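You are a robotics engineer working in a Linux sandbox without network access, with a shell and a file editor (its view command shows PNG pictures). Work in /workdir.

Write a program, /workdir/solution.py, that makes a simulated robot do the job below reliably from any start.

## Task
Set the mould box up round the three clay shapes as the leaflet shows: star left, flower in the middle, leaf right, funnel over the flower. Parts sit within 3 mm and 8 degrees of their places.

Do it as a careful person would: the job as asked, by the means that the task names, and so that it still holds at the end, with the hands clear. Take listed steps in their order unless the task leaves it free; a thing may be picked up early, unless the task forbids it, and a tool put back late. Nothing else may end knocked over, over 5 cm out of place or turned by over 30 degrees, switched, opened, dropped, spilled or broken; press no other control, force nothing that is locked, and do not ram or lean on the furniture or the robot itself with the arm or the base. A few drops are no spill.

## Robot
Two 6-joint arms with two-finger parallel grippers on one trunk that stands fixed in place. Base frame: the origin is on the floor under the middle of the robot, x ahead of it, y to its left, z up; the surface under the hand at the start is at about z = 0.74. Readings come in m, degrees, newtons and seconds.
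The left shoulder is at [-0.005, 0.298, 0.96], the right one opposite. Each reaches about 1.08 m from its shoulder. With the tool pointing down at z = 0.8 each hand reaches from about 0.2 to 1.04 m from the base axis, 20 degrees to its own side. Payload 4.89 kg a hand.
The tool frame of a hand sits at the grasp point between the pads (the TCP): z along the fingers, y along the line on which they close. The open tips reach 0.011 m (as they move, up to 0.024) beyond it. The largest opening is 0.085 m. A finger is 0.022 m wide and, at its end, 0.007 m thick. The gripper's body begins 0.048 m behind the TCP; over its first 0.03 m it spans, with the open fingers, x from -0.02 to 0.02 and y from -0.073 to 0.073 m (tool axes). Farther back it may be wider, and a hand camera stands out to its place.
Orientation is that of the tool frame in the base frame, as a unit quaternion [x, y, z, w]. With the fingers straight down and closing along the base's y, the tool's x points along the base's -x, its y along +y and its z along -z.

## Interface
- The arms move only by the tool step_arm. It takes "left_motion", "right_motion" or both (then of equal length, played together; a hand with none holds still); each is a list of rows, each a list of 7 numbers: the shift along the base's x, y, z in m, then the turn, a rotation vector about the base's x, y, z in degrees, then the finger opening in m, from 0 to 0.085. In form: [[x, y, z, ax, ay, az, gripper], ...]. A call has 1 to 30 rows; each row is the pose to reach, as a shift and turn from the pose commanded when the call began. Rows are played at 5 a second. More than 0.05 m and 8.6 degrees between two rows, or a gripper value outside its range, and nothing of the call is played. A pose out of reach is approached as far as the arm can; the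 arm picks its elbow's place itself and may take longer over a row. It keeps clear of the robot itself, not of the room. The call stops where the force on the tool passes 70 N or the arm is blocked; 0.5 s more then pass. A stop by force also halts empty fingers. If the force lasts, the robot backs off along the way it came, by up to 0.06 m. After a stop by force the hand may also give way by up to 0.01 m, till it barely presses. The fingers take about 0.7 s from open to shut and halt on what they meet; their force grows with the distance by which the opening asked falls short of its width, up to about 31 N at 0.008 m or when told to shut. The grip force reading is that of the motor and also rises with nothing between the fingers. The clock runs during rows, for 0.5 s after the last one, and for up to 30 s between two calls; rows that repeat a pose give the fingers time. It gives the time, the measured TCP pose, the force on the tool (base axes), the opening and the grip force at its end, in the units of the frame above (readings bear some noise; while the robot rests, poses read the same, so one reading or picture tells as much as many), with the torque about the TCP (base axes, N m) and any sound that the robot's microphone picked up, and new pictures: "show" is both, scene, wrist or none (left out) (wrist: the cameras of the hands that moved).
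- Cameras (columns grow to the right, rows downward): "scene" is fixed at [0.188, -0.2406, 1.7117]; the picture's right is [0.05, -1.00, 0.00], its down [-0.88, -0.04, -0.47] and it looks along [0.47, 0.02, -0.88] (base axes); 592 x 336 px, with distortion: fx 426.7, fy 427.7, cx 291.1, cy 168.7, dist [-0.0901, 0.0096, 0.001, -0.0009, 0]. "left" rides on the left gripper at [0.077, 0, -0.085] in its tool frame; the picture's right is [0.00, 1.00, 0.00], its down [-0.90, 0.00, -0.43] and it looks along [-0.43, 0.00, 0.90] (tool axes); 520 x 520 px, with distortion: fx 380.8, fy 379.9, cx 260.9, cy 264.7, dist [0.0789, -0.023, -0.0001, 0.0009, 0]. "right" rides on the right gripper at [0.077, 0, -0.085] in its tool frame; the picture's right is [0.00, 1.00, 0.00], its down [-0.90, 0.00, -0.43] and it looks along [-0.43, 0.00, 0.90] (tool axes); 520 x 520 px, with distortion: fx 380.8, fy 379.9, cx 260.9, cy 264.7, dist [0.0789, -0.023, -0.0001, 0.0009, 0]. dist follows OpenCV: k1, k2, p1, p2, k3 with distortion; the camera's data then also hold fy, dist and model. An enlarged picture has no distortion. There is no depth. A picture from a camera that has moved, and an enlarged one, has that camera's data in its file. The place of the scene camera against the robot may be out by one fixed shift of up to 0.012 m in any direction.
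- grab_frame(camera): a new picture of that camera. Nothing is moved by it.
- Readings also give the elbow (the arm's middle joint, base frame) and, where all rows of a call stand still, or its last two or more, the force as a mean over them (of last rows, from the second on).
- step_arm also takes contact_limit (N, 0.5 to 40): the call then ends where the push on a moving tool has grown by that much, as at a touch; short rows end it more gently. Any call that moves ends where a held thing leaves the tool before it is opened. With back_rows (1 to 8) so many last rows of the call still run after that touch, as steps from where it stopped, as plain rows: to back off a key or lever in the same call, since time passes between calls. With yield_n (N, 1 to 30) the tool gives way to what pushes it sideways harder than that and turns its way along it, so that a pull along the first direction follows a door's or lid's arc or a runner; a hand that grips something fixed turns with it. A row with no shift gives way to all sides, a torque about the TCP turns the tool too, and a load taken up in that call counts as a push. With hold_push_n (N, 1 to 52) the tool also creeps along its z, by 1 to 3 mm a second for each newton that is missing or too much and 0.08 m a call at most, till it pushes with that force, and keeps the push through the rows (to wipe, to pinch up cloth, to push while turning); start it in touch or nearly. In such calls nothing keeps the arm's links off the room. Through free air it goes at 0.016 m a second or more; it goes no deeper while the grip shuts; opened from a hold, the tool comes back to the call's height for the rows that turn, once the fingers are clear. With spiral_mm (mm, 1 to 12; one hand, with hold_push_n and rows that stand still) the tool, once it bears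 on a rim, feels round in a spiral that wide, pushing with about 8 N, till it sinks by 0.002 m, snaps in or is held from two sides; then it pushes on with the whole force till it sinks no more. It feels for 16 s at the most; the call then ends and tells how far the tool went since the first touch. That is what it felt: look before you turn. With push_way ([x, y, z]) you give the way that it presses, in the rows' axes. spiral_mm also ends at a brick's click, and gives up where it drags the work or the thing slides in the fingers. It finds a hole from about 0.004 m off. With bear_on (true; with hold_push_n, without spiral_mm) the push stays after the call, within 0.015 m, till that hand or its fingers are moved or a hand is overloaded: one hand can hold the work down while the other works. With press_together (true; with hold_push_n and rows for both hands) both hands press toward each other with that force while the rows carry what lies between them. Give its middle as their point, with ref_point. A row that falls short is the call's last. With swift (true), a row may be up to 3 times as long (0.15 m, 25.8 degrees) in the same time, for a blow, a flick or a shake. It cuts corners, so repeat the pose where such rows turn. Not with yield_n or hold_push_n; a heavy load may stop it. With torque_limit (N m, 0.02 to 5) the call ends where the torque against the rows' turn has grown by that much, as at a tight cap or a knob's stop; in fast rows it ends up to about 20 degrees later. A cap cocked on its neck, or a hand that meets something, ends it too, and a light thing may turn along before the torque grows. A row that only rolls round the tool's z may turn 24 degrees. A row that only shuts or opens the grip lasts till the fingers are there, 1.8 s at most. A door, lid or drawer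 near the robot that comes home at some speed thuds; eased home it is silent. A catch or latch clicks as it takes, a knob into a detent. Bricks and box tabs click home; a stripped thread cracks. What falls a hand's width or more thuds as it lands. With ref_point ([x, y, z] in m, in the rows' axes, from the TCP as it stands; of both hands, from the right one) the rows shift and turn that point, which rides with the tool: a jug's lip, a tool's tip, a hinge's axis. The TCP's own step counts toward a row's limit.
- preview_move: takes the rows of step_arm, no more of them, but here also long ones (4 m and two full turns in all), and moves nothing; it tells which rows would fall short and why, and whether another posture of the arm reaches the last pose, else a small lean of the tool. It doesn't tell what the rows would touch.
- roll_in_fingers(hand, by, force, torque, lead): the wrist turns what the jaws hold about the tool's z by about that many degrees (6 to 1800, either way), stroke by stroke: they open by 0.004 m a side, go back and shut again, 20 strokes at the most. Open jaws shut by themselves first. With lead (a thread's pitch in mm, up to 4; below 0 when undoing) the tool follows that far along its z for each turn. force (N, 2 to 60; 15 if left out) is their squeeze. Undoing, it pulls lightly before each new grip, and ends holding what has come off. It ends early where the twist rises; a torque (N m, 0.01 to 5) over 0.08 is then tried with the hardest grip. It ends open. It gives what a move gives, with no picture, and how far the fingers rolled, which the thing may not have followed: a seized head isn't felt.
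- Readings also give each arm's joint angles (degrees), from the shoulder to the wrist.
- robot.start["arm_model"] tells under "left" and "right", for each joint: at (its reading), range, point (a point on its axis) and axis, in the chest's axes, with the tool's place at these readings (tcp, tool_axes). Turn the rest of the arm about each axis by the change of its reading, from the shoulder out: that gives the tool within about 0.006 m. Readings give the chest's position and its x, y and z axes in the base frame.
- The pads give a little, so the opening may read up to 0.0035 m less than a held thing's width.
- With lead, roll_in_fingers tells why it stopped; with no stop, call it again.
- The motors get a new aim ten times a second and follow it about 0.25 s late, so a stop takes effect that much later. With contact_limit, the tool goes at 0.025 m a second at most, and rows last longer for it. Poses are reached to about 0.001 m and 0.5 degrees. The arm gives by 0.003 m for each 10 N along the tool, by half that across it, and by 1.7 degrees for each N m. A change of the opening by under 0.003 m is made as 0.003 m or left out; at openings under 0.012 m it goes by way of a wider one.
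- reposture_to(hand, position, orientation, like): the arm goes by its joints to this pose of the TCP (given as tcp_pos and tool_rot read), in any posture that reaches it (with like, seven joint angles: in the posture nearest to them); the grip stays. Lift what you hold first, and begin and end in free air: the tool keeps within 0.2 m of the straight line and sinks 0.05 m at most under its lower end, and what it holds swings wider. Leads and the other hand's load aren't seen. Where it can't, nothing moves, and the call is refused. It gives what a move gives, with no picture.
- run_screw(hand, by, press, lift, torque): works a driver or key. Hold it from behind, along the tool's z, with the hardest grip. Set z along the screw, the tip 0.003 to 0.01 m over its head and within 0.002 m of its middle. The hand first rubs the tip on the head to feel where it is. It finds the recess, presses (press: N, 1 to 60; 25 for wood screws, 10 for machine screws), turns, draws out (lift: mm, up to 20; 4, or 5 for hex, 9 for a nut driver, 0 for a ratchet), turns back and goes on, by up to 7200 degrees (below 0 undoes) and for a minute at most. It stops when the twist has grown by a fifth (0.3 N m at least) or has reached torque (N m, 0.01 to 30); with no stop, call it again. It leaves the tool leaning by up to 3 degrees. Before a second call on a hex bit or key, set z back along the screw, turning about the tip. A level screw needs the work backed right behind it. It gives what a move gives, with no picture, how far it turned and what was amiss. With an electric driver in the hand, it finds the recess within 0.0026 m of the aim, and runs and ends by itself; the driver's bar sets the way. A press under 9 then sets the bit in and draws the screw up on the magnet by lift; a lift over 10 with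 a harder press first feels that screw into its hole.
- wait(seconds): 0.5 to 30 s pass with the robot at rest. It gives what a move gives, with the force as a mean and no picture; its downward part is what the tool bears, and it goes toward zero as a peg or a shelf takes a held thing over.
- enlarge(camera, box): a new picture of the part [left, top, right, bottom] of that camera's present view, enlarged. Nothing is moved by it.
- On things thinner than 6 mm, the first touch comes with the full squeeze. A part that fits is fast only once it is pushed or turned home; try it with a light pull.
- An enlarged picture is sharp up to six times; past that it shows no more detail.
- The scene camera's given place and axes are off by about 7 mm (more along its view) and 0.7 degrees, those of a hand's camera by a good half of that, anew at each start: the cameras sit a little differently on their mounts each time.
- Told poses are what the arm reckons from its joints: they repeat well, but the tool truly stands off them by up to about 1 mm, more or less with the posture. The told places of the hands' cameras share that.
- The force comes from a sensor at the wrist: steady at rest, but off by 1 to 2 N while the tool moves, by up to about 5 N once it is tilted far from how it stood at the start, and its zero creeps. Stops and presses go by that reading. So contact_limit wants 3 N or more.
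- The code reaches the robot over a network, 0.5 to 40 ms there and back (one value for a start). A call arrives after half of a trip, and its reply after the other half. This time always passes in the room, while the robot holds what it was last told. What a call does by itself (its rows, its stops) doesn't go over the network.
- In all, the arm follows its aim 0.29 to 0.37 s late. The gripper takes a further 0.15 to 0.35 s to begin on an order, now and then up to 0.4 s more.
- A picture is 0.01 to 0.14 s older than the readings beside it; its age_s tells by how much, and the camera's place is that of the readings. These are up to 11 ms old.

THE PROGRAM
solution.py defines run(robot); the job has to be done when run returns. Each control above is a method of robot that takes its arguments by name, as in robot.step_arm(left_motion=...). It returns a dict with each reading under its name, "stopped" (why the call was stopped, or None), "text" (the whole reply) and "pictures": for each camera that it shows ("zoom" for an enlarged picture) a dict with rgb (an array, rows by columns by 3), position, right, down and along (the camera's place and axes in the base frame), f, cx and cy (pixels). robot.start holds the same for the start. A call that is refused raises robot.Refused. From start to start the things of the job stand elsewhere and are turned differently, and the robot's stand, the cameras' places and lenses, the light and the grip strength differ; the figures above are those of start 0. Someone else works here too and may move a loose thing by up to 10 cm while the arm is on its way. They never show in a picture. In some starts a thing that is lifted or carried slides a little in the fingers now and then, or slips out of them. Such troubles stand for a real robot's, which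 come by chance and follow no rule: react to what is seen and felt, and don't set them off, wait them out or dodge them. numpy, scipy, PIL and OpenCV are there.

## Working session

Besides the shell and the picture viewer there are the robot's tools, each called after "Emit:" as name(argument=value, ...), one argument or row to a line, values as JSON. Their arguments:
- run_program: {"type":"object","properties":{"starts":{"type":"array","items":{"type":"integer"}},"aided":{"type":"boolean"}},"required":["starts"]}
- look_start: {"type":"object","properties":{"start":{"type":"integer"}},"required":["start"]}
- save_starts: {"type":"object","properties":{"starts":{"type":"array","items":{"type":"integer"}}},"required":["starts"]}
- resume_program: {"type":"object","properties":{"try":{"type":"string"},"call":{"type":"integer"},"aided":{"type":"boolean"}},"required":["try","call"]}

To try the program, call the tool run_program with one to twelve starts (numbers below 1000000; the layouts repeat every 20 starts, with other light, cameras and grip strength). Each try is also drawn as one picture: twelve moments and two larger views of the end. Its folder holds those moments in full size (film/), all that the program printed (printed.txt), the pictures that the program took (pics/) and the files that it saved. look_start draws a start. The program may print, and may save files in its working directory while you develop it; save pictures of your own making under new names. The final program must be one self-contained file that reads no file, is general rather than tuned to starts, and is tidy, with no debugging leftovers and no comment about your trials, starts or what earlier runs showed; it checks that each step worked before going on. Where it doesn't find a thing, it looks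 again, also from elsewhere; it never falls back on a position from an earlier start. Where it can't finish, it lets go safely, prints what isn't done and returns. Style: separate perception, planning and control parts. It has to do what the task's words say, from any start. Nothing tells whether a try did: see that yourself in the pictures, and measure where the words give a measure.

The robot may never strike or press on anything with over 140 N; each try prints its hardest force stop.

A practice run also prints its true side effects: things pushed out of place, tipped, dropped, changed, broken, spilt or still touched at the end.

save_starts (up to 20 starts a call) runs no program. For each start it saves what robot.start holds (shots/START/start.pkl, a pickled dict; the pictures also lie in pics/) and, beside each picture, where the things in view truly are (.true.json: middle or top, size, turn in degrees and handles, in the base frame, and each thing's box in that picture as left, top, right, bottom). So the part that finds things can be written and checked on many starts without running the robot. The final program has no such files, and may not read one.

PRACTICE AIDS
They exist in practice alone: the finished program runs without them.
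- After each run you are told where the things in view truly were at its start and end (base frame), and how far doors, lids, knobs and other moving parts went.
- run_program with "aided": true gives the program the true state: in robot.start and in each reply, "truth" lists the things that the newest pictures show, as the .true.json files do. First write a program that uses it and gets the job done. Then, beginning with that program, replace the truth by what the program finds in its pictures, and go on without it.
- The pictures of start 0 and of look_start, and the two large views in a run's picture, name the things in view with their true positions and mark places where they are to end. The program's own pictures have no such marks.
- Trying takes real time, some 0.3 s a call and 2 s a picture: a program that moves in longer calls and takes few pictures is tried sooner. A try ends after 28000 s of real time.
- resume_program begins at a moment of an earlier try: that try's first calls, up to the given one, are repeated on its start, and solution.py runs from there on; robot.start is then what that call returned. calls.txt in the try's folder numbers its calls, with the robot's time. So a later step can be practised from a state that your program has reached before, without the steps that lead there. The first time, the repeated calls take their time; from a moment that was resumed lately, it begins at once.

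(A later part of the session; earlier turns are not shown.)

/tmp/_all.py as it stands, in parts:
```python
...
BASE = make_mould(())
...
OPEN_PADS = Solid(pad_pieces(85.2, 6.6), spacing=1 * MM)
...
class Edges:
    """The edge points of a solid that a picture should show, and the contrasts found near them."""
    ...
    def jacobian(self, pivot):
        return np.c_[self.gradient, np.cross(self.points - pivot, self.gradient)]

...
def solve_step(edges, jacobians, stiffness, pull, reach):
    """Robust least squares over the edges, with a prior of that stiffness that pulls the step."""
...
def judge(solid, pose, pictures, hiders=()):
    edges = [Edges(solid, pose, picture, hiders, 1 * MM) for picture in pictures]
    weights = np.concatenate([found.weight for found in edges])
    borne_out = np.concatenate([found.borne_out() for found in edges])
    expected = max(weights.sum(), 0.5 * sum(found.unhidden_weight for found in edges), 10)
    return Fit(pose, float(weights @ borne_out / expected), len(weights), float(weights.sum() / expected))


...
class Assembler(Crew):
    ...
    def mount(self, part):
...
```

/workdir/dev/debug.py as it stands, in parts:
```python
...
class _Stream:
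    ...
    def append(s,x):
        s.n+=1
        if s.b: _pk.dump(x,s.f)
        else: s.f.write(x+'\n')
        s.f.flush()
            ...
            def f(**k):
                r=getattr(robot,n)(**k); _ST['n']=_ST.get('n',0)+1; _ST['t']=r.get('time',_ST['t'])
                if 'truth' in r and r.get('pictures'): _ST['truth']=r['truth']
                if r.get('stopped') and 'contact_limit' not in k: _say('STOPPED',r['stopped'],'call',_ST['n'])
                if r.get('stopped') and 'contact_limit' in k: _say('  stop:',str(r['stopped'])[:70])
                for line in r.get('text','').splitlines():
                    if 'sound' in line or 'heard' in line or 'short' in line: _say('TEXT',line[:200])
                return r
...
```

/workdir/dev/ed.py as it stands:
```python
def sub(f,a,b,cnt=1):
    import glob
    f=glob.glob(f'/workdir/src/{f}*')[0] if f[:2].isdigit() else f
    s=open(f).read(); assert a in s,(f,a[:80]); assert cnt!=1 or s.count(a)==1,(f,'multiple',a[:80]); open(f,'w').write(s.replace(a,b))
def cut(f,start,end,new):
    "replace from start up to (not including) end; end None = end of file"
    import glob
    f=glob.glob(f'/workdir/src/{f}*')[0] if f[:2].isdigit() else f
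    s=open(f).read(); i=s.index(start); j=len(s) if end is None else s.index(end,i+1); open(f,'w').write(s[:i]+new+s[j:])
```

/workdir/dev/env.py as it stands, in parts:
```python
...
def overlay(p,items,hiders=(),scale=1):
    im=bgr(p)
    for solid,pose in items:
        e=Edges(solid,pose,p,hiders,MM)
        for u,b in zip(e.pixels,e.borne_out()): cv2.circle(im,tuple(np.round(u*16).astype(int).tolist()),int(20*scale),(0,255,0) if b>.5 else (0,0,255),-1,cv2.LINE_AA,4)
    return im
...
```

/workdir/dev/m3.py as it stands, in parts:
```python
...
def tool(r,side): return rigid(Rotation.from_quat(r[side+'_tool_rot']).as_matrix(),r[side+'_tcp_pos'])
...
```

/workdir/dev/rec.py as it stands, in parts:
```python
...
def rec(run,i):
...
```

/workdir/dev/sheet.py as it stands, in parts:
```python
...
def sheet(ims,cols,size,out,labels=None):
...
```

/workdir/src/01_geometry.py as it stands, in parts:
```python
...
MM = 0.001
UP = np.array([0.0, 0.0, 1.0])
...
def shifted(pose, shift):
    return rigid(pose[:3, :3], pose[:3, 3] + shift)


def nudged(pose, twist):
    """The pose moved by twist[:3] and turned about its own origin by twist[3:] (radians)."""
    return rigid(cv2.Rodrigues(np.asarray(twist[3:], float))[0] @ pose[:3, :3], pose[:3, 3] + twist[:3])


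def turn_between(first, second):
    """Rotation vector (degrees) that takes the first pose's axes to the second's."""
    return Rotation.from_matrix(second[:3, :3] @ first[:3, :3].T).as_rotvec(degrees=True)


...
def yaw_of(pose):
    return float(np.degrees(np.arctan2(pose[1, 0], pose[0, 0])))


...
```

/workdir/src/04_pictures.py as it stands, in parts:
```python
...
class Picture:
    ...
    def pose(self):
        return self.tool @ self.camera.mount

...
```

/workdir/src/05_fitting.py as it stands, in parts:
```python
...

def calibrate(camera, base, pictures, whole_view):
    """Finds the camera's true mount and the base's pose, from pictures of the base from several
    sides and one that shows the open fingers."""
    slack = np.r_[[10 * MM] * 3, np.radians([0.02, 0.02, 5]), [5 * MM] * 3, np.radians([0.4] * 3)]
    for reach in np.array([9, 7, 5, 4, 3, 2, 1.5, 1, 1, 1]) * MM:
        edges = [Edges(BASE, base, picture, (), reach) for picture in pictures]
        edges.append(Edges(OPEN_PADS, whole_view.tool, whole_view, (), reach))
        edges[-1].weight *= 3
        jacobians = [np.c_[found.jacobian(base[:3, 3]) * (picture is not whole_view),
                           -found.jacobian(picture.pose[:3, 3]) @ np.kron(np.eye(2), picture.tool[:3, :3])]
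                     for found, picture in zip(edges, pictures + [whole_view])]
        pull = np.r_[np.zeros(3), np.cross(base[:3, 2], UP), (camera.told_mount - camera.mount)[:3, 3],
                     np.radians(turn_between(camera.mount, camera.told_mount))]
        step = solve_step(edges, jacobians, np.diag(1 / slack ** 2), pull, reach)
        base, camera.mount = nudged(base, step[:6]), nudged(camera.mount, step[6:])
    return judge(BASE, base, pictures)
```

Emit:
run_program(
  starts=[1,3,5,7,9,14,16,17,18,19],
  aided=true,
)

```text
start 1: the program ran to its end; ended at 898 s after 440 calls; force stops 0; side effects: none; picture: runs/013_start1/film.png
truly, at the start (base frame, m): cream clay star middle [0.492, -0.155, 0.75], turned -11.0 degrees; brown clay flower middle [0.613, -0.24, 0.765], turned -90.0 degrees; grey clay leaf middle [0.541, -0.148, 0.752], turned 8.0 degrees; pink key stud middle [0.586, 0.134, 0.764], turned -21.0 degrees; pink key stud middle [0.585, 0.104, 0.764], turned 68.0 degrees; long blue wall middle [0.633, 0.24, 0.781], turned -90.0 degrees; long blue wall middle [0.743, 0.24, 0.781], turned -90.0 degrees; short blue wall middle [0.798, 0.24, 0.781], turned -90.0 degrees; short blue wall middle [0.688, 0.24, 0.781], turned -90.0 degrees; orange corner clip middle [0.746, -0.16, 0.761], turned 18.0 degrees; orange corner clip middle [0.83, -0.152, 0.761], turned 27.0 degrees; orange corner clip middle [0.685, -0.183, 0.761], turned -169.0 degrees; orange corner clip middle [0.854, -0.019, 0.761], turned -166.0 degrees; white funnel bridge middle [0.795, -0.285, 0.773], turned -75.0 degrees; yellow t-shirt middle [0.717, -0.475, 0.775], its own corners (two of the hem, then the upper outer ends) [[0.637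, -0.47, 0.742], [0.712, -0.452, 0.741], [0.734, -0.573, 0.741], [0.656, -0.402, 0.743]], the middle of its top edge [0.809, -0.527, 0.742], 17% lying open; black mould base middle [0.728, 0.02, 0.763], turned -90.0 degrees
truly, at the end (base frame, m): cream clay star middle [0.729, 0.063, 0.775], turned -90.0 degrees; brown clay flower middle [0.728, 0.021, 0.775], turned -90.0 degrees; grey clay leaf middle [0.729, -0.021, 0.775], turned 90.0 degrees; pink key stud middle [0.755, 0.041, 0.776], turned -27.0 degrees; pink key stud middle [0.702, 0.0, 0.776], turned 8.0 degrees; long blue wall middle [0.769, 0.02, 0.788], turned -90.0 degrees; long blue wall middle [0.688, 0.02, 0.788], turned -90.0 degrees; short blue wall middle [0.729, -0.048, 0.788], turned -180.0 degrees; short blue wall middle [0.728, 0.088, 0.788], turned -180.0 degrees; orange corner clip middle [0.762, -0.04, 0.811], turned 90.0 degrees; orange corner clip middle [0.695, 0.081, 0.811], turned -90.0 degrees; orange corner clip middle [0.695, -0.04, 0.811], turned 0.0 degrees; orange corner clip middle [0.761, 0.081, 0.811], turned -180.0 degrees; white funnel bridge middle [0.729, 0.02, 0.827], turned -90.0 degrees; black mould base middle [0.728, 0.02, 0.763], turned -90.0 degrees; mould parts board middle [0.718, 0.02, 0.753], turned -90.0 degrees
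The stud is in place.
The stud is in place.
The leaf is in place.
The star is in place.
The flower is in place.
The long wall is in place.
The long wall is in place.
The short wall is in place.
The short wall is in place.
The clip is in place.
The clip is in place.
The clip is in place.
The clip is in place.
The bridge is in place.
The mould box is set up.

start 3: the program ran to its end; ended at 861 s after 440 calls; force stops 0; side effects: none; picture: runs/013_start3/film.png
truly, at the start (base frame, m): cream clay star middle [0.452, -0.177, 0.752], turned -151.0 degrees; brown clay flower middle [0.422, -0.243, 0.751], turned -131.0 degrees; grey clay leaf middle [0.477, -0.01, 0.764], turned -93.0 degrees; pink key stud middle [0.458, 0.073, 0.752], turned 16.0 degrees; pink key stud middle [0.51, 0.133, 0.764], turned 75.0 degrees; long blue wall middle [0.533, 0.24, 0.781], turned -90.0 degrees; long blue wall middle [0.643, 0.24, 0.781], turned -90.0 degrees; short blue wall middle [0.698, 0.24, 0.781], turned -90.0 degrees; short blue wall middle [0.588, 0.24, 0.781], turned -90.0 degrees; orange corner clip middle [0.585, -0.122, 0.761], turned -90.0 degrees; orange corner clip middle [0.617, -0.181, 0.761], turned -121.0 degrees; orange corner clip middle [0.655, -0.122, 0.761], turned -90.0 degrees; orange corner clip middle [0.712, -0.191, 0.761], turned -56.0 degrees; white funnel bridge middle [0.599, -0.28, 0.773], turned 132.0 degrees; black mould base middle [0.628, 0.02, 0.763], turned -90.0 degrees; mould parts board middle [0.618, 0.02, 0.753], turned -90.0 degrees
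truly, at the end (base frame, m): cream clay star middle [0.628, 0.062, 0.775], turned -90.0 degrees; brown clay flower middle [0.628, 0.02, 0.775], turned -90.0 degrees; grey clay leaf middle [0.628, -0.022, 0.775], turned 90.0 degrees; pink key stud middle [0.602, -0.001, 0.776], turned -44.0 degrees; pink key stud middle [0.654, 0.042, 0.776], turned 55.0 degrees; long blue wall middle [0.668, 0.02, 0.788], turned -90.0 degrees; long blue wall middle [0.587, 0.02, 0.788], turned -90.0 degrees; short blue wall middle [0.628, -0.048, 0.788], turned 180.0 degrees; short blue wall middle [0.628, 0.088, 0.788], turned 180.0 degrees; orange corner clip middle [0.595, -0.04, 0.811], turned 0.0 degrees; orange corner clip middle [0.661, 0.08, 0.811], turned 180.0 degrees; orange corner clip middle [0.661, -0.041, 0.811], turned 90.0 degrees; orange corner clip middle [0.595, 0.081, 0.811], turned -90.0 degrees; white funnel bridge middle [0.627, 0.02, 0.827], turned 90.0 degrees; black mould base middle [0.628, 0.02, 0.763], turned -90.0 degrees; mould parts board middle [0.618, 0.02, 0.753], turned -90.0 degrees
The stud is in place.
The stud is in place.
The star is in place.
The leaf is in place.
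The flower is in place.
The long wall is in place.
The long wall is in place.
The short wall is in place.
The short wall is in place.
The clip is in place.
The clip is in place.
The clip is in place.
The clip is in place.
The bridge is in place.
The mould box is set up.

start 5: the program ran to its end; ended at 843 s after 431 calls; force stops 0; side effects: none; picture: runs/013_start5/film.png
truly, at the start (base frame, m): cream clay star middle [0.513, -0.23, 0.765], turned -90.0 degrees; brown clay flower middle [0.565, -0.38, 0.763], turned -151.0 degrees; grey clay leaf middle [0.513, -0.17, 0.765], turned -90.0 degrees; pink key stud middle [0.487, -0.136, 0.764], turned 102.0 degrees; pink key stud middle [0.461, -0.075, 0.752], turned 25.0 degrees; long blue wall middle [0.533, 0.19, 0.781], turned -90.0 degrees; long blue wall middle [0.643, 0.19, 0.781], turned -90.0 degrees; short blue wall middle [0.698, 0.19, 0.781], turned -90.0 degrees; short blue wall middle [0.588, 0.19, 0.781], turned -90.0 degrees; orange corner clip middle [0.734, -0.229, 0.761], turned 86.0 degrees; orange corner clip middle [0.59, -0.223, 0.761], turned -169.0 degrees; orange corner clip middle [0.749, 0.079, 0.761], turned -114.0 degrees; orange corner clip middle [0.665, -0.204, 0.761], turned -153.0 degrees; white funnel bridge middle [0.653, -0.332, 0.773], turned 149.0 degrees; yellow t-shirt middle [0.617, -0.525, 0.775], its own corners (two of the hem, then the upper outer ends) [[0.536, -0.52, 0.742], [0.612, -0.502, 0.741], [0.633, -0.623, 0.741], [0.556, -0.452, 0.743]], the middle of its top edge [0.709, -0.578, 0.742], 17% lying open; black mould base middle [0.628, -0.03, 0.763], turned -90.0 degrees
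truly, at the end (base frame, m): cream clay star middle [0.628, 0.012, 0.775], turned -90.0 degrees; brown clay flower middle [0.629, -0.03, 0.775], turned -89.0 degrees; grey clay leaf middle [0.629, -0.072, 0.775], turned -90.0 degrees; pink key stud middle [0.603, -0.051, 0.776], turned 142.0 degrees; pink key stud middle [0.655, -0.009, 0.776], turned 83.0 degrees; long blue wall middle [0.669, -0.03, 0.788], turned -90.0 degrees; long blue wall middle [0.588, -0.03, 0.788], turned -90.0 degrees; short blue wall middle [0.629, -0.098, 0.788], turned -180.0 degrees; short blue wall middle [0.628, 0.038, 0.788], turned -180.0 degrees; orange corner clip middle [0.662, -0.09, 0.811], turned 91.0 degrees; orange corner clip middle [0.595, -0.09, 0.811], turned 0.0 degrees; orange corner clip middle [0.595, 0.031, 0.811], turned -90.0 degrees; orange corner clip middle [0.661, 0.031, 0.811], turned -180.0 degrees; white funnel bridge middle [0.629, -0.028, 0.827], turned 90.0 degrees; black mould base middle [0.628, -0.03, 0.763], turned -90.0 degrees; mould parts board middle [0.618, -0.03, 0.753], turned -90.0 degrees
The stud is in place.
The stud is in place.
The leaf is in place.
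The star is in place.
The flower is in place.
The long wall is in place.
The long wall is in place.
The short wall is in place.
The short wall is in place.
The clip is in place.
The clip is in place.
The clip is in place.
The clip is in place.
The bridge is in place.
The mould box is set up.

start 7: the program ran to its end; ended at 894 s after 435 calls; force stops 0; side effects: none; picture: runs/013_start7/film.png
truly, at the start (base frame, m): cream clay star middle [0.513, -0.18, 0.765], turned -90.0 degrees; brown clay flower middle [0.535, -0.346, 0.763], turned 85.0 degrees; grey clay leaf middle [0.513, -0.12, 0.765], turned -90.0 degrees; pink key stud middle [0.458, -0.093, 0.752], turned -73.0 degrees; pink key stud middle [0.471, -0.009, 0.764], turned 116.0 degrees; long blue wall middle [0.533, 0.24, 0.781], turned -90.0 degrees; long blue wall middle [0.643, 0.24, 0.781], turned -90.0 degrees; short blue wall middle [0.698, 0.24, 0.781], turned -90.0 degrees; short blue wall middle [0.588, 0.24, 0.781], turned -90.0 degrees; orange corner clip middle [0.582, -0.126, 0.761], turned 178.0 degrees; orange corner clip middle [0.586, -0.192, 0.761], turned -90.0 degrees; orange corner clip middle [0.752, -0.095, 0.761], turned -104.0 degrees; orange corner clip middle [0.723, -0.15, 0.761], turned -93.0 degrees; white funnel bridge middle [0.671, -0.261, 0.773], turned -136.0 degrees; black mould base middle [0.628, 0.02, 0.763], turned -90.0 degrees; mould parts board middle [0.618, 0.02, 0.753], turned -90.0 degrees
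truly, at the end (base frame, m): cream clay star middle [0.628, 0.061, 0.775], turned -90.0 degrees; brown clay flower middle [0.628, 0.019, 0.775], turned -90.0 degrees; grey clay leaf middle [0.629, -0.023, 0.775], turned 90.0 degrees; pink key stud middle [0.603, -0.002, 0.776], turned 38.0 degrees; pink key stud middle [0.654, 0.04, 0.776], turned 92.0 degrees; long blue wall middle [0.669, 0.02, 0.788], turned -90.0 degrees; long blue wall middle [0.587, 0.019, 0.788], turned -90.0 degrees; short blue wall middle [0.629, -0.049, 0.788], turned -180.0 degrees; short blue wall middle [0.629, 0.087, 0.788], turned -180.0 degrees; orange corner clip middle [0.595, -0.041, 0.811], turned 0.0 degrees; orange corner clip middle [0.661, 0.08, 0.811], turned -180.0 degrees; orange corner clip middle [0.594, 0.08, 0.811], turned -90.0 degrees; orange corner clip middle [0.661, -0.041, 0.811], turned 90.0 degrees; white funnel bridge middle [0.628, 0.019, 0.827], turned 90.0 degrees; black mould base middle [0.628, 0.019, 0.763], turned -90.0 degrees; mould parts board middle [0.618, 0.02, 0.753], turned -90.0 degrees
The stud is in place.
The stud is in place.
The leaf is in place.
The star is in place.
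The flower is in place.
The long wall is in place.
The long wall is in place.
The short wall is in place.
The short wall is in place.
The clip is in place.
The clip is in place.
The clip is in place.
The clip is in place.
The bridge is in place.
The mould box is set up.

start 9: the program ran to its end; ended at 817 s after 429 calls; force stops 0; side effects: none; picture: runs/013_start9/film.png
truly, at the start (base frame, m): cream clay star middle [0.613, -0.23, 0.765], turned -90.0 degrees; brown clay flower middle [0.648, -0.388, 0.763], turned 115.0 degrees; grey clay leaf middle [0.553, -0.201, 0.752], turned 95.0 degrees; pink key stud middle [0.582, 0.076, 0.764], turned 77.0 degrees; pink key stud middle [0.578, -0.022, 0.764], turned -141.0 degrees; long blue wall middle [0.633, 0.19, 0.781], turned -90.0 degrees; long blue wall middle [0.743, 0.19, 0.781], turned -90.0 degrees; short blue wall middle [0.798, 0.19, 0.781], turned -90.0 degrees; short blue wall middle [0.688, 0.19, 0.781], turned -90.0 degrees; orange corner clip middle [0.702, -0.173, 0.761], turned -78.0 degrees; orange corner clip middle [0.685, -0.242, 0.761], turned -90.0 degrees; orange corner clip middle [0.812, -0.165, 0.761], turned -11.0 degrees; orange corner clip middle [0.844, -0.252, 0.761], turned -167.0 degrees; white funnel bridge middle [0.75, -0.361, 0.773], turned -124.0 degrees; black mould base middle [0.728, -0.03, 0.763], turned -90.0 degrees; mould parts board middle [0.718, -0.03, 0.753], turned -90.0 degrees
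truly, at the end (base frame, m): cream clay star middle [0.728, 0.012, 0.775], turned -90.0 degrees; brown clay flower middle [0.729, -0.031, 0.775], turned -90.0 degrees; grey clay leaf middle [0.729, -0.072, 0.775], turned 90.0 degrees; pink key stud middle [0.755, -0.009, 0.776], turned 42.0 degrees; pink key stud middle [0.703, -0.052, 0.776], turned -25.0 degrees; long blue wall middle [0.769, -0.03, 0.788], turned -90.0 degrees; long blue wall middle [0.688, -0.031, 0.788], turned -90.0 degrees; short blue wall middle [0.729, -0.098, 0.788], turned 0.0 degrees; short blue wall middle [0.728, 0.038, 0.788], turned -180.0 degrees; orange corner clip middle [0.761, 0.031, 0.811], turned -179.0 degrees; orange corner clip middle [0.696, -0.091, 0.811], turned 0.0 degrees; orange corner clip middle [0.761, -0.09, 0.811], turned 90.0 degrees; orange corner clip middle [0.695, 0.03, 0.811], turned -89.0 degrees; white funnel bridge middle [0.729, -0.03, 0.827], turned -90.0 degrees; black mould base middle [0.728, -0.03, 0.763], turned -90.0 degrees; mould parts board middle [0.718, -0.03, 0.753], turned -90.0 degrees
The stud is in place.
The stud is in place.
The leaf is in place.
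The star is in place.
The flower is in place.
The long wall is in place.
The long wall is in place.
The short wall is in place.
The short wall is in place.
The clip is in place.
The clip is in place.
The clip is in place.
The clip is in place.
The bridge is in place.
The mould box is set up.

start 14: the program ran to its end; ended at 1059 s after 513 calls; force stops 0; side effects: none; picture: runs/013_start14/film.png
truly, at the start (base frame, m): cream clay star middle [0.563, -0.18, 0.765], turned -90.0 degrees; brown clay flower middle [0.543, -0.326, 0.763], turned -167.0 degrees; grey clay leaf middle [0.491, -0.15, 0.751], turned 23.0 degrees; pink key stud middle [0.537, -0.039, 0.764], turned -120.0 degrees; pink key stud middle [0.594, 0.14, 0.764], turned -87.0 degrees; long blue wall middle [0.583, 0.24, 0.781], turned -90.0 degrees; long blue wall middle [0.693, 0.24, 0.781], turned -90.0 degrees; short blue wall middle [0.748, 0.24, 0.781], turned -90.0 degrees; short blue wall middle [0.638, 0.24, 0.781], turned -90.0 degrees; orange corner clip middle [0.763, -0.202, 0.761], turned -104.0 degrees; orange corner clip middle [0.621, -0.164, 0.761], turned -100.0 degrees; orange corner clip middle [0.793, -0.029, 0.761], turned -91.0 degrees; orange corner clip middle [0.691, -0.109, 0.761], turned -97.0 degrees; white funnel bridge middle [0.75, -0.317, 0.773], turned 66.0 degrees; yellow t-shirt middle [0.667, -0.475, 0.775], its own corners (two of the hem, then the upper outer ends) [[0.586, -0.47, 0.742], [0.662, -0.452, 0.741], [0.683, -0.573, 0.741], [0.606, -0.402, 0.743]], the middle of its top edge [0.759, -0.528, 0.742], 17% lying open; black mould base middle [0.678, 0.02, 0.763], turned -90.0 degrees
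truly, at the end (base frame, m): cream clay star middle [0.678, 0.062, 0.775], turned -89.0 degrees; brown clay flower middle [0.678, 0.019, 0.775], turned 90.0 degrees; grey clay leaf middle [0.678, -0.023, 0.775], turned 90.0 degrees; pink key stud middle [0.652, -0.001, 0.776], turned -120.0 degrees; pink key stud middle [0.704, 0.041, 0.776], turned -116.0 degrees; long blue wall middle [0.719, 0.02, 0.788], turned -90.0 degrees; long blue wall middle [0.637, 0.019, 0.788], turned -90.0 degrees; short blue wall middle [0.678, -0.049, 0.788], turned -180.0 degrees; short blue wall middle [0.678, 0.088, 0.788], turned -180.0 degrees; orange corner clip middle [0.711, -0.041, 0.811], turned 90.0 degrees; orange corner clip middle [0.646, -0.041, 0.811], turned 0.0 degrees; orange corner clip middle [0.644, 0.08, 0.811], turned -90.0 degrees; orange corner clip middle [0.711, 0.08, 0.811], turned 180.0 degrees; white funnel bridge middle [0.678, 0.019, 0.827], turned -90.0 degrees; black mould base middle [0.678, 0.019, 0.763], turned -90.0 degrees; mould parts board middle [0.668, 0.02, 0.753], turned -90.0 degrees
The stud is in place.
The stud is in place.
The leaf is in place.
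The star is in place.
Trouble: the flower has left the right hand
The flower is in place.
The long wall is in place.
The long wall is in place.
The short wall is in place.
The short wall is in place.
The clip is in place.
The clip is in place.
The clip is in place.
The clip is in place.
Trouble: the bridge is no longer where it was
The bridge is in place.
The mould box is set up.

start 16: the program ran to its end; ended at 1030 s after 499 calls; force stops 0; side effects: none; picture: runs/013_start16/film.png
truly, at the start (base frame, m): cream clay star middle [0.563, -0.23, 0.765], turned -90.0 degrees; brown clay flower middle [0.573, -0.382, 0.763], turned -5.0 degrees; grey clay leaf middle [0.492, -0.212, 0.752], turned 104.0 degrees; pink key stud middle [0.483, 0.063, 0.746], turned -80.0 degrees; long blue wall middle [0.583, 0.19, 0.781], turned -90.0 degrees; long blue wall middle [0.693, 0.19, 0.781], turned -90.0 degrees; short blue wall middle [0.748, 0.19, 0.781], turned -90.0 degrees; short blue wall middle [0.638, 0.19, 0.781], turned -90.0 degrees; orange corner clip middle [0.635, -0.182, 0.761], turned 78.0 degrees; orange corner clip middle [0.674, -0.245, 0.761], turned -109.0 degrees; orange corner clip middle [0.635, 0.101, 0.761], turned 11.0 degrees; orange corner clip middle [0.798, -0.213, 0.761], turned -25.0 degrees; white funnel bridge middle [0.755, -0.319, 0.773], turned 177.0 degrees; yellow t-shirt middle [0.667, -0.525, 0.775], its own corners (two of the hem, then the upper outer ends) [[0.587, -0.52, 0.742], [0.662, -0.502, 0.741], [0.684, -0.623, 0.741], [0.606, -0.452, 0.743]], the middle of its top edge [0.759, -0.577, 0.742], 17% lying open; black mould base middle [0.678, -0.03, 0.763], turned -90.0 degrees; mould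 parts board middle [0.668, -0.03, 0.753], turned -90.0 degrees
truly, at the end (base frame, m): cream clay star middle [0.677, 0.013, 0.775], turned -90.0 degrees; brown clay flower middle [0.678, -0.029, 0.775], turned 90.0 degrees; grey clay leaf middle [0.678, -0.071, 0.775], turned -90.0 degrees; pink key stud middle [0.652, -0.05, 0.776], turned 101.0 degrees; pink key stud middle [0.704, -0.008, 0.776], turned 1.0 degrees; long blue wall middle [0.718, -0.029, 0.788], turned -90.0 degrees; long blue wall middle [0.637, -0.029, 0.788], turned -90.0 degrees; short blue wall middle [0.678, -0.097, 0.788], turned -180.0 degrees; short blue wall middle [0.678, 0.039, 0.788], turned -180.0 degrees; orange corner clip middle [0.71, 0.031, 0.811], turned -179.0 degrees; orange corner clip middle [0.711, -0.09, 0.811], turned 90.0 degrees; orange corner clip middle [0.646, -0.09, 0.811], turned 0.0 degrees; orange corner clip middle [0.645, 0.031, 0.811], turned -90.0 degrees; white funnel bridge middle [0.678, -0.029, 0.827], turned 90.0 degrees; black mould base middle [0.678, -0.029, 0.763], turned -90.0 degrees; mould parts board middle [0.668, -0.03, 0.753], turned -90.0 degrees
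The stud is in place.
The stud is in place.
Trouble: the leaf is no longer where it was
The leaf is in place.
The star is in place.
The flower is in place.
The long wall is in place.
The long wall is in place.
The short wall is in place.
The short wall is in place.
The clip is in place.
The clip is in place.
The clip is in place.
The clip is in place.
The bridge is in place.
The mould box is set up.

start 17: the program ran to its end; ended at 878 s after 440 calls; force stops 0; side effects: none; picture: runs/013_start17/film.png
truly, at the start (base frame, m): cream clay star middle [0.52, -0.277, 0.751], turned 176.0 degrees; brown clay flower middle [0.519, -0.367, 0.751], turned 58.0 degrees; grey clay leaf middle [0.559, -0.195, 0.75], turned -1.0 degrees; pink key stud middle [0.608, -0.008, 0.764], turned -111.0 degrees; pink key stud middle [0.603, 0.036, 0.764], turned 33.0 degrees; long blue wall middle [0.633, 0.14, 0.781], turned -90.0 degrees; long blue wall middle [0.743, 0.14, 0.781], turned -90.0 degrees; short blue wall middle [0.798, 0.14, 0.781], turned -90.0 degrees; short blue wall middle [0.688, 0.14, 0.781], turned -90.0 degrees; orange corner clip middle [0.846, -0.218, 0.761], turned -36.0 degrees; orange corner clip middle [0.678, -0.221, 0.761], turned -65.0 degrees; orange corner clip middle [0.756, -0.222, 0.761], turned -90.0 degrees; orange corner clip middle [0.819, -0.29, 0.761], turned 57.0 degrees; white funnel bridge middle [0.701, -0.436, 0.773], turned -74.0 degrees; yellow t-shirt middle [0.717, -0.575, 0.775], its own corners (two of the hem, then the upper outer ends) [[0.637, -0.57, 0.742], [0.712, -0.552, 0.741], [0.734, -0.673, 0.741], [0.657, -0.502, 0.743]], the middle of its top edge [0.809, -0.627, 0.742], 17%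 lying open; black mould base middle [0.728, -0.08, 0.763], turned -90.0 degrees
truly, at the end (base frame, m): cream clay star middle [0.728, -0.038, 0.775], turned 90.0 degrees; brown clay flower middle [0.728, -0.08, 0.775], turned 89.0 degrees; grey clay leaf middle [0.728, -0.122, 0.775], turned 90.0 degrees; pink key stud middle [0.754, -0.059, 0.776], turned 1.0 degrees; pink key stud middle [0.702, -0.102, 0.776], turned -26.0 degrees; long blue wall middle [0.769, -0.08, 0.788], turned -90.0 degrees; long blue wall middle [0.687, -0.081, 0.788], turned -90.0 degrees; short blue wall middle [0.728, -0.148, 0.788], turned 0.0 degrees; short blue wall middle [0.728, -0.012, 0.788], turned 180.0 degrees; orange corner clip middle [0.695, -0.019, 0.811], turned -90.0 degrees; orange corner clip middle [0.695, -0.141, 0.811], turned 0.0 degrees; orange corner clip middle [0.761, -0.02, 0.811], turned 180.0 degrees; orange corner clip middle [0.762, -0.14, 0.811], turned 90.0 degrees; white funnel bridge middle [0.728, -0.079, 0.827], turned -90.0 degrees; black mould base middle [0.728, -0.08, 0.763], turned -90.0 degrees; mould parts board middle [0.718, -0.08, 0.753], turned -90.0 degrees
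The stud is in place.
The stud is in place.
The leaf is in place.
The star is in place.
The flower is in place.
The long wall is in place.
The long wall is in place.
The short wall is in place.
The short wall is in place.
The clip is in place.
The clip is in place.
The clip is in place.
The clip is in place.
The bridge is in place.
The mould box is set up.

start 18: the program ran to its end; ended at 890 s after 455 calls; force stops 0; side effects: none; picture: runs/013_start18/film.png
truly, at the start (base frame, m): cream clay star middle [0.563, -0.291, 0.763], turned 102.0 degrees; brown clay flower middle [0.587, -0.381, 0.763], turned 103.0 degrees; grey clay leaf middle [0.513, -0.22, 0.765], turned -90.0 degrees; pink key stud middle [0.451, -0.215, 0.752], turned 102.0 degrees; pink key stud middle [0.432, -0.306, 0.752], turned -124.0 degrees; long blue wall middle [0.533, 0.14, 0.781], turned -90.0 degrees; long blue wall middle [0.643, 0.14, 0.781], turned -90.0 degrees; short blue wall middle [0.698, 0.14, 0.781], turned -90.0 degrees; short blue wall middle [0.588, 0.14, 0.781], turned -90.0 degrees; orange corner clip middle [0.741, -0.108, 0.761], turned -137.0 degrees; orange corner clip middle [0.755, -0.263, 0.761], turned -99.0 degrees; orange corner clip middle [0.656, -0.222, 0.761], turned -90.0 degrees; orange corner clip middle [0.596, -0.21, 0.761], turned -127.0 degrees; white funnel bridge middle [0.725, -0.406, 0.773], turned -178.0 degrees; yellow t-shirt middle [0.617, -0.575, 0.775], its own corners (two of the hem, then the upper outer ends) [[0.537, -0.57, 0.742], [0.612, -0.552, 0.741], [0.634, -0.673, 0.741], [0.557, -0.502, 0.743]], the middle of its top edge [0.709, -0.627, 0.742], 17% lying open; black mould base middle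 [0.628, -0.08, 0.763], turned -90.0 degrees
truly, at the end (base frame, m): cream clay star middle [0.627, -0.037, 0.775], turned 90.0 degrees; brown clay flower middle [0.628, -0.08, 0.775], turned -89.0 degrees; grey clay leaf middle [0.628, -0.121, 0.775], turned 91.0 degrees; pink key stud middle [0.654, -0.058, 0.776], turned 168.0 degrees; pink key stud middle [0.602, -0.1, 0.776], turned 16.0 degrees; long blue wall middle [0.668, -0.079, 0.788], turned -90.0 degrees; long blue wall middle [0.587, -0.08, 0.788], turned -89.0 degrees; short blue wall middle [0.628, -0.147, 0.788], turned -180.0 degrees; short blue wall middle [0.627, -0.011, 0.788], turned -180.0 degrees; orange corner clip middle [0.661, -0.14, 0.811], turned 90.0 degrees; orange corner clip middle [0.594, -0.02, 0.811], turned -89.0 degrees; orange corner clip middle [0.661, -0.018, 0.811], turned -179.0 degrees; orange corner clip middle [0.595, -0.14, 0.811], turned 0.0 degrees; white funnel bridge middle [0.628, -0.078, 0.827], turned 91.0 degrees; black mould base middle [0.628, -0.079, 0.763], turned -90.0 degrees; mould parts board middle [0.618, -0.08, 0.753], turned -90.0 degrees
The stud is in place.
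The stud is in place.
The leaf is in place.
The star is in place.
The flower is in place.
The long wall is in place.
The long wall is in place.
The short wall is in place.
The short wall is in place.
The clip is in place.
The clip is in place.
The clip is in place.
The clip is in place.
The bridge is in place.
The mould box is set up.

start 19: the program ran to its end; ended at 63 s after 28 calls; force stops 0; side effects: none; picture: runs/013_start19/film.png
truly, at the start (base frame, m): cream clay star middle [0.544, -0.17, 0.751], turned 52.0 degrees; brown clay flower middle [0.547, -0.317, 0.751], turned 116.0 degrees; grey clay leaf middle [0.595, -0.1, 0.764], turned -173.0 degrees; pink key stud middle [0.639, -0.138, 0.764], turned 5.0 degrees; pink key stud middle [0.589, 0.064, 0.764], turned -9.0 degrees; long blue wall middle [0.633, 0.19, 0.781], turned -90.0 degrees; long blue wall middle [0.743, 0.19, 0.781], turned -90.0 degrees; short blue wall middle [0.798, 0.19, 0.781], turned -90.0 degrees; short blue wall middle [0.688, 0.19, 0.781], turned -90.0 degrees; orange corner clip middle [0.818, -0.19, 0.761], turned 156.0 degrees; orange corner clip middle [0.707, -0.236, 0.761], turned 66.0 degrees; orange corner clip middle [0.756, -0.172, 0.761], turned -90.0 degrees; orange corner clip middle [0.785, -0.247, 0.761], turned -10.0 degrees; white funnel bridge middle [0.819, -0.371, 0.773], turned -42.0 degrees; black mould base middle [0.728, -0.03, 0.763], turned -90.0 degrees; mould parts board middle [0.718, -0.03, 0.753], turned -90.0 degrees
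truly, at the end (base frame, m): cream clay star middle [0.544, -0.17, 0.751], turned 52.0 degrees; brown clay flower middle [0.547, -0.317, 0.751], turned 116.0 degrees; grey clay leaf middle [0.595, -0.1, 0.764], turned -173.0 degrees; pink key stud middle [0.639, -0.138, 0.764], turned 5.0 degrees; pink key stud middle [0.589, 0.064, 0.764], turned -9.0 degrees; long blue wall middle [0.633, 0.19, 0.781], turned -90.0 degrees; long blue wall middle [0.743, 0.19, 0.781], turned -90.0 degrees; short blue wall middle [0.798, 0.19, 0.781], turned -90.0 degrees; short blue wall middle [0.688, 0.19, 0.781], turned -90.0 degrees; orange corner clip middle [0.818, -0.19, 0.761], turned 156.0 degrees; orange corner clip middle [0.707, -0.236, 0.761], turned 66.0 degrees; orange corner clip middle [0.756, -0.172, 0.761], turned -90.0 degrees; orange corner clip middle [0.785, -0.247, 0.761], turned -10.0 degrees; white funnel bridge middle [0.819, -0.371, 0.773], turned -42.0 degrees; yellow t-shirt middle [0.717, -0.525, 0.775], its own corners (two of the hem, then the upper outer ends) [[0.637, -0.52, 0.742], [0.712, -0.502, 0.741], [0.734, -0.623, 0.741], [0.656, -0.452, 0.743]], the middle of its top edge [0.809, -0.577, 0.742], 17% lying open
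Giving up: the base does not match its model in the left camera
Not in place: 2 x stud, 1 x star, 1 x flower, 1 x leaf, 2 x long wall, 2 x short wall, 4 x clip, 1 x bridge
```

```bash
cd /workdir/dev && cat ../runs/013_start19/log.txt | cut -c1-200; grep -h maxrss ../runs/013*/log.txt; cat > v3.py <<'E'
from rec import *
R=rec('013',19); P=R['P']
for p in P: print(p.n,p.o['side'],p.o['scene'] and (p.o['scene']['base'][:3,3]*1e3).round(1),p.o['scene'] and round(yaw_of(p.o['scene']['base']),1))
for s,c in R['cams'].items(): print(s,((c.mount-c.told_mount)[:3,3]*1e3).round(1),turn_between(c.told_mount,c.mount).round(2))
B=P[-1].o['scene']['base']
ims=[overlay(p,[(BASE,B)]) for p in P[2:6]+P[7:11]]+[overlay(P[k],[(OPEN_PADS,P[k].tool)]) for k in (6,11)]
sheet(ims,5,390,'a.png',[str(k) for k in range(len(ims))])
E
python3 v3.py
```

```text
[56s cpu2] TROUBLE in find_kit the base does not match its model in the left camera
[63s cpu3] end maxrss MB 167
[898s cpu81] end maxrss MB 405
[1059s cpu95] end maxrss MB 423
[1030s cpu87] end maxrss MB 414
[878s cpu74] end maxrss MB 469
[890s cpu74] end maxrss MB 460
[63s cpu3] end maxrss MB 167
[861s cpu70] end maxrss MB 459
[843s cpu67] end maxrss MB 407
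[894s cpu75] end maxrss MB 460
[817s cpu69] end maxrss MB 459
0 left None None
1 right None None
2 right [730. -32. 774.] 0.0
3 right [730. -32. 774.] 0.0
4 right [730. -32. 774.] 0.0
5 right [730. -32. 774.] 0.0
6 right [730. -32. 774.] 0.0
7 left [728.2 -30.5 774.5] -0.2
8 left [728.2 -30.5 774.5] -0.2
9 left [728.2 -30.5 774.5] -0.2
10 left [728.2 -30.5 774.5] -0.2
11 left [728.2 -30.5 774.5] -0.2
left [1.7 0.4 0.8] [-0.47 -1.07 -0.49]
right [-1.6  0.   1.5] [-0.07  0.57  0.12]
```

View /workdir/dev/a.png

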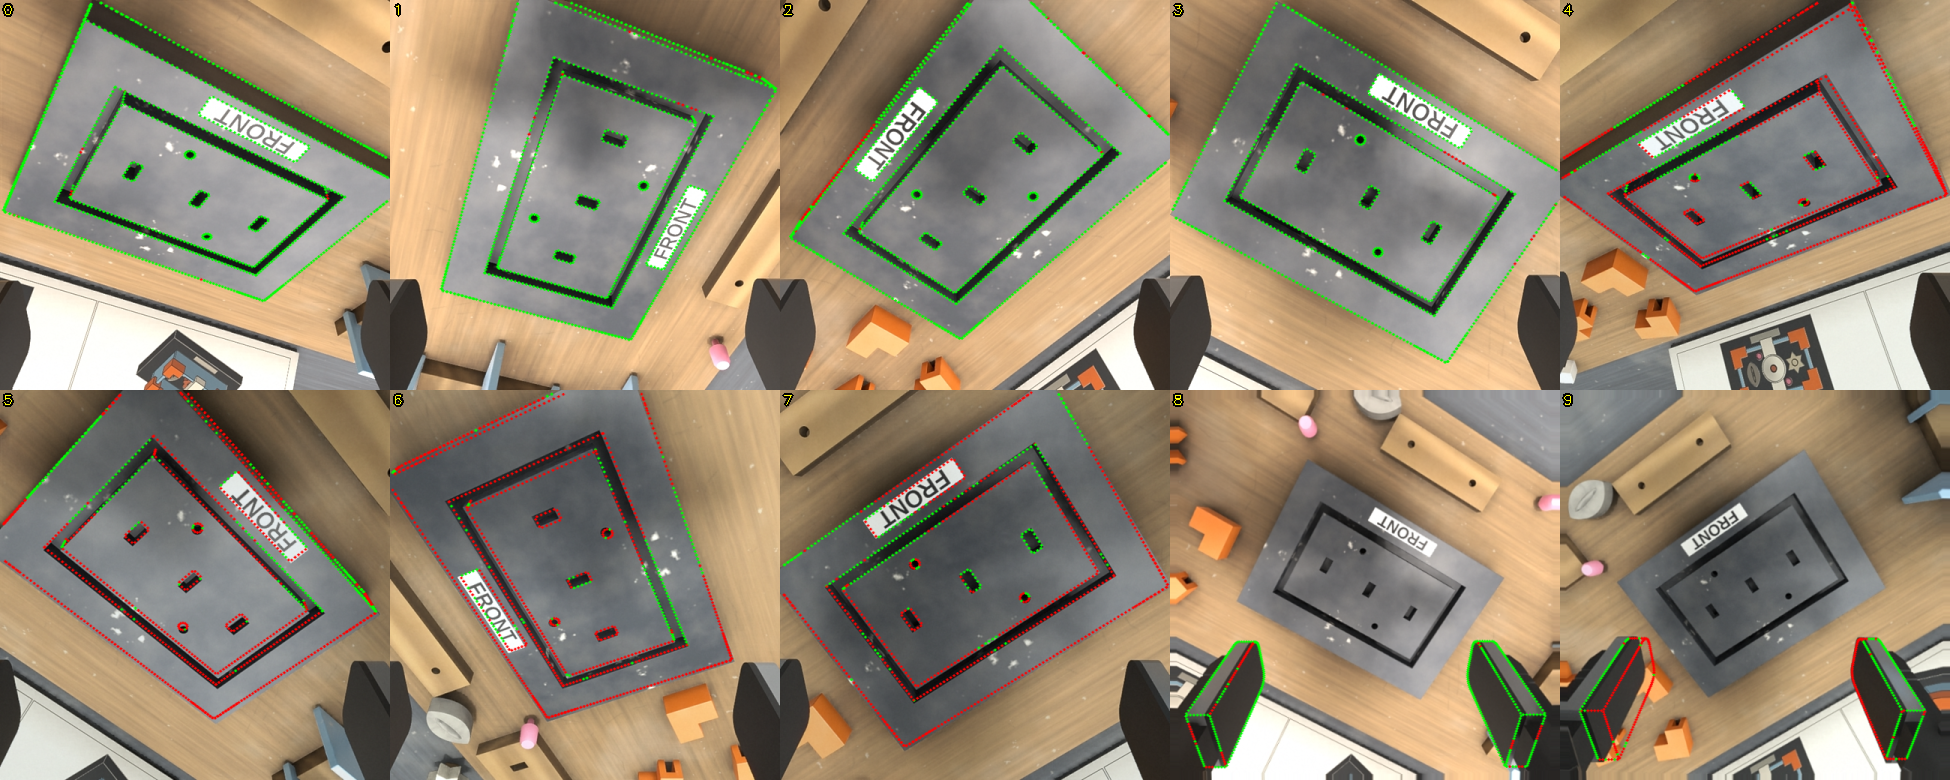

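```bash
cd /workdir/dev && python3 - <<'E'
from ed import *
cut('05','def calibrate(',None,'''def fit_mount(camera, base, pictures, whole_view):
    """Moves the camera's mount and the base from nearby poses until the pictures show the base,
    and the whole view shows the open fingers, where they should be. Returns the base's fit."""
    slack = np.r_[[10 * MM] * 3, np.radians([0.02, 0.02, 5]), [5 * MM] * 3, np.radians([0.4] * 3)]
    for reach in np.array([9, 7, 5, 4, 3, 2, 1.5, 1, 1, 1]) * MM:
        edges = [Edges(BASE, base, picture, (), reach) for picture in pictures]
        edges.append(Edges(OPEN_PADS, whole_view.tool, whole_view, (), reach))
        edges[-1].weight *= 3
        jacobians = [np.c_[found.jacobian(base[:3, 3]) * (picture is not whole_view),
                           -found.jacobian(picture.pose[:3, 3]) @ np.kron(np.eye(2), picture.tool[:3, :3])]
                     for found, picture in zip(edges, pictures + [whole_view])]
        pull = np.r_[np.zeros(3), np.cross(base[:3, 2], UP), (camera.told_mount - camera.mount)[:3, 3],
                     np.radians(turn_between(camera.mount, camera.told_mount))]
        step = solve_step(edges, jacobians, np.diag(1 / slack ** 2), pull, reach)
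        base, camera.mount = nudged(base, step[:6]), nudged(camera.mount, step[6:])
    return judge(BASE, base, pictures)


def calibrate(camera, base, pictures, whole_view):
    """Gives the camera the mount that fits best, searching all round the told one; returns the base's fit."""
    results = []
    for shift in np.vstack([np.zeros(3), np.eye(3), -np.eye(3)]) * 5 * MM:
        camera.mount = shifted(camera.told_mount, shift)
        fit = fit_mount(camera, base, pictures, whole_view)
        results.append((fit.support + 0.5 * judge(OPEN_PADS, whole_view.tool, [whole_view]).support, camera.mount, fit))
    _, camera.mount, fit = max(results, key=lambda result: result[0])
    return fit
''')
E
cat > c4.py <<'E'
from rec import *
for a in sys.argv[1:]:
    run,i=a.split(':'); R=rec(run,i); P=[p for p in R['P'] if p.o['where']=='find_kit' and p.o['scene']]
    for k in (0,5):
        Q=P[k:k+5]; c=Q[0].camera; old=c.mount.copy(); out=[]
        for shift in np.vstack([np.zeros(3), np.eye(3), -np.eye(3)]) * 5 * MM:
            c.mount=shifted(c.told_mount,shift); f=fit_mount(c,Q[0].o['scene']['base'],Q[:4],Q[4]); out.append((f.support,judge(OPEN_PADS,Q[4].tool,[Q[4]]).support,c.mount))
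        b=max(out,key=lambda o:o[0]+.5*o[1])
        print(i,Q[0].o['side'][0],' '.join(f'{o[0]:.2f}/{o[1]:.2f}' for o in out),((b[2]-c.told_mount)[:3,3]*1e3).round(1),turn_between(c.told_mount,b[2]).round(2),'d',((b[2]-old)[:3,3]*1e3).round(1))
E
(python3 c4.py 013:19 013:1 013:3 013:5 013:7 013:9 012:0 012:2 012:4 > o1.txt & python3 c4.py 013:14 013:16 013:17 013:18 012:6 012:11 012:12 012:13 012:15 > o2.txt; wait); cat o1.txt o2.txt
```

```text
19 r 0.93/0.89 0.93/0.89 0.93/0.89 0.93/0.89 0.93/0.89 0.93/0.89 0.93/0.89 [-1.6  0.   1.5] [-0.07  0.57  0.12] d [0. 0. 0.]
19 l 0.58/0.48 0.56/0.44 0.89/0.86 0.89/0.86 0.89/0.86 0.55/0.28 0.66/0.41 [-3.   4.1  2.8] [ 0.11 -0.03 -0.1 ] d [-4.8  3.7  2. ]
1 r 0.94/0.81 0.94/0.81 0.94/0.81 0.94/0.81 0.94/0.81 0.94/0.81 0.94/0.81 [ 5.1 -0.5 -3.5] [-0.09 -0.16 -0.14] d [0. 0. 0.]
1 l 0.89/0.89 0.50/0.41 0.89/0.89 0.89/0.89 0.89/0.89 0.49/0.38 0.89/0.89 [-4.6  1.5  4. ] [-0.12 -0.23 -0.29] d [-0.  0. -0.]
3 r 0.91/0.84 0.91/0.84 0.91/0.84 0.91/0.84 0.91/0.84 0.91/0.84 0.91/0.84 [-0.7 -1.6 -2.2] [-0.24 -0.48 -0.16] d [-0. -0.  0.]
3 l 0.92/0.83 0.92/0.83 0.92/0.83 0.92/0.83 0.92/0.83 0.57/0.37 0.92/0.83 [-0.2  2.4 -6.6] [ 0.06 -0.    0.14] d [0. 0. 0.]
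5 r 0.96/0.85 0.96/0.85 0.96/0.85 0.96/0.85 0.96/0.85 0.96/0.85 0.96/0.85 [ 2.4 -1.1 -0.1] [-0.27  0.23 -0.22] d [ 0.  0. -0.]
5 l 0.91/0.84 0.91/0.84 0.91/0.84 0.91/0.84 0.91/0.84 0.91/0.84 0.91/0.84 [ 1.8 -0.  -5. ] [ 0.13  0.43 -0.24] d [-0.  0. -0.]
7 r 0.95/0.81 0.95/0.81 0.95/0.81 0.95/0.81 0.95/0.81 0.95/0.81 0.95/0.81 [-1.1  0.1 -1.6] [-0.02  0.17  0.09] d [ 0. -0.  0.]
7 l 0.87/0.92 0.87/0.92 0.87/0.92 0.87/0.92 0.87/0.92 0.87/0.92 0.87/0.92 [3.1 0.7 3.9] [-0.03 -0.46  0.39] d [-0. -0.  0.]
9 r 0.85/0.79 0.85/0.79 0.85/0.79 0.46/0.37 0.85/0.79 0.65/0.28 0.85/0.79 [ 3.2  3.7 -9. ] [ 0.29 -0.25 -0.22] d [0. 0. 0.]
9 l 0.85/0.87 0.85/0.88 0.43/0.22 0.85/0.87 0.85/0.87 0.85/0.87 0.85/0.88 [ 0.3 -3.1  2. ] [-0.33  0.31 -0.14] d [ 0. -0.  0.]
0 r 0.87/0.81 0.87/0.80 0.87/0.81 0.87/0.81 0.87/0.81 0.58/0.25 0.87/0.81 [-1.2  2.4 -0.6] [0.04 0.23 0.19] d [ 0. -0. -0.]
0 l 0.87/0.84 0.87/0.84 0.87/0.83 0.87/0.84 0.87/0.84 0.87/0.84 0.87/0.84 [-1.2  0.1 -3. ] [ 0.08  0.34 -0.02] d [-0. -0. -0.]
2 r 0.89/0.82 0.58/0.36 0.34/0.35 0.89/0.82 0.89/0.82 0.89/0.82 0.89/0.82 [-1.5 -1.2  7.5] [ 0.5   0.13 -0.3 ] d [-0.  0. -0.]
2 l 0.91/0.87 0.91/0.87 0.91/0.87 0.91/0.87 0.91/0.87 0.65/0.25 0.91/0.87 [4.3 1.9 1.3] [ 0.6   0.31 -0.06] d [0. 0. 0.]
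4 r 0.86/0.79 0.86/0.79 0.86/0.79 0.86/0.79 0.86/0.79 0.66/0.31 0.86/0.79 [ 0.5  2.8 -2.2] [-0.07 -0.03 -0.18] d [0. 0. 0.]
4 l 0.89/0.86 0.89/0.86 0.89/0.86 0.89/0.86 0.89/0.86 0.89/0.86 0.89/0.86 [ 4.5 -1.  -1.9] [-0.05 -0.15  0.14] d [ 0.  0. -0.]
14 r 0.92/0.82 0.92/0.82 0.56/0.40 0.92/0.82 0.92/0.82 0.47/0.36 0.92/0.82 [-4.9 -2.5  5.3] [-0.02  0.49 -0.09] d [0. 0. 0.]
14 l 0.86/0.80 0.86/0.80 0.86/0.80 0.86/0.80 0.86/0.80 0.54/0.41 0.86/0.80 [ 1.2  2.3 -8.6] [0.18 0.04 0.23] d [ 0.  0. -0.]
16 r 0.88/0.76 0.88/0.76 0.66/0.26 0.87/0.75 0.88/0.76 0.88/0.75 0.88/0.76 [  0.3  -0.7 -12.1] [0.35 0.17 0.14] d [ 0. -0.  0.]
16 l 0.84/0.85 0.84/0.85 0.84/0.85 0.84/0.84 0.84/0.84 0.84/0.85 0.84/0.85 [-2.1  4.2  4.9] [0.5  0.19 0.2 ] d [ 0.  0. -0.]
17 r 0.91/0.79 0.50/0.42 0.68/0.26 0.91/0.78 0.91/0.78 0.91/0.78 0.91/0.79 [-2.6 -4.5  0.2] [ 0.1   0.25 -0.55] d [0. 0. 0.]
17 l 0.91/0.85 0.91/0.85 0.49/0.30 0.91/0.85 0.52/0.38 0.91/0.85 0.91/0.85 [ 3.  -3.1 -6.6] [0.22 0.18 0.46] d [ 0. -0.  0.]
18 r 0.94/0.88 0.94/0.89 0.94/0.88 0.94/0.89 0.94/0.88 0.94/0.89 0.94/0.88 [-2.7  1.7  4.1] [0.03 0.   0.13] d [-0.  0. -0.]
18 l 0.86/0.85 0.86/0.85 0.86/0.85 0.86/0.85 0.86/0.85 0.86/0.85 0.86/0.85 [ 0.4 -1.4 -1. ] [0.01 0.08 0.12] d [ 0. -0. -0.]
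6 r 0.91/0.82 0.91/0.82 0.70/0.30 0.91/0.82 0.91/0.82 0.91/0.82 0.91/0.82 [ 5.4 -2.3 -3.9] [-0.01 -0.19 -0.49] d [0. 0. 0.]
6 l 0.89/0.81 0.89/0.81 0.89/0.81 0.89/0.81 0.89/0.81 0.39/0.32 0.89/0.81 [ 4.5  1.3 -5.7] [-0.27  0.12 -0.25] d [0. 0. 0.]
11 r 0.89/0.85 0.89/0.85 0.89/0.85 0.89/0.85 0.89/0.85 0.89/0.85 0.89/0.85 [ 0.1  1.4 -0.2] [ 0.22  0.09 -0.26] d [0. 0. 0.]
11 l 0.88/0.85 0.88/0.85 0.38/0.27 0.88/0.85 0.34/0.28 0.88/0.85 0.88/0.85 [ 4.2 -2.6 -4.6] [-0.27 -0.18  0.69] d [-0. -0.  0.]
12 r 0.91/0.78 0.91/0.78 0.91/0.78 0.91/0.78 0.91/0.78 0.91/0.78 0.91/0.78 [ 0.8  1.5 -6.5] [-0.29 -0.55  0.38] d [ 0. -0. -0.]
12 l 0.92/0.87 0.92/0.87 0.42/0.44 0.92/0.87 0.92/0.87 0.92/0.87 0.92/0.87 [-1.1  1.6  5.4] [0.13 0.08 0.18] d [ 0.  0. -0.]
13 r 0.89/0.83 0.89/0.83 0.64/0.22 0.89/0.83 0.89/0.83 0.89/0.83 0.89/0.83 [ 1.8 -1.8  0.9] [ 0.04 -0.03 -0.1 ] d [-0. -0. -0.]
13 l 0.91/0.85 0.91/0.85 0.91/0.85 0.91/0.85 0.91/0.85 0.68/0.29 0.91/0.85 [ 1.1  1.9 -2.4] [-0.02  0.01 -0.3 ] d [0. 0. 0.]
15 r 0.86/0.82 0.86/0.82 0.61/0.33 0.86/0.82 0.86/0.82 0.86/0.82 0.86/0.82 [ 0.2 -1.9 -3.6] [0.09 0.14 0.07] d [0. 0. 0.]
15 l 0.91/0.92 0.91/0.92 0.91/0.92 0.91/0.92 0.91/0.92 0.91/0.92 0.91/0.92 [-1.8  1.2  4.1] [-0.05  0.12 -0.22] d [-0.  0. -0.]
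```

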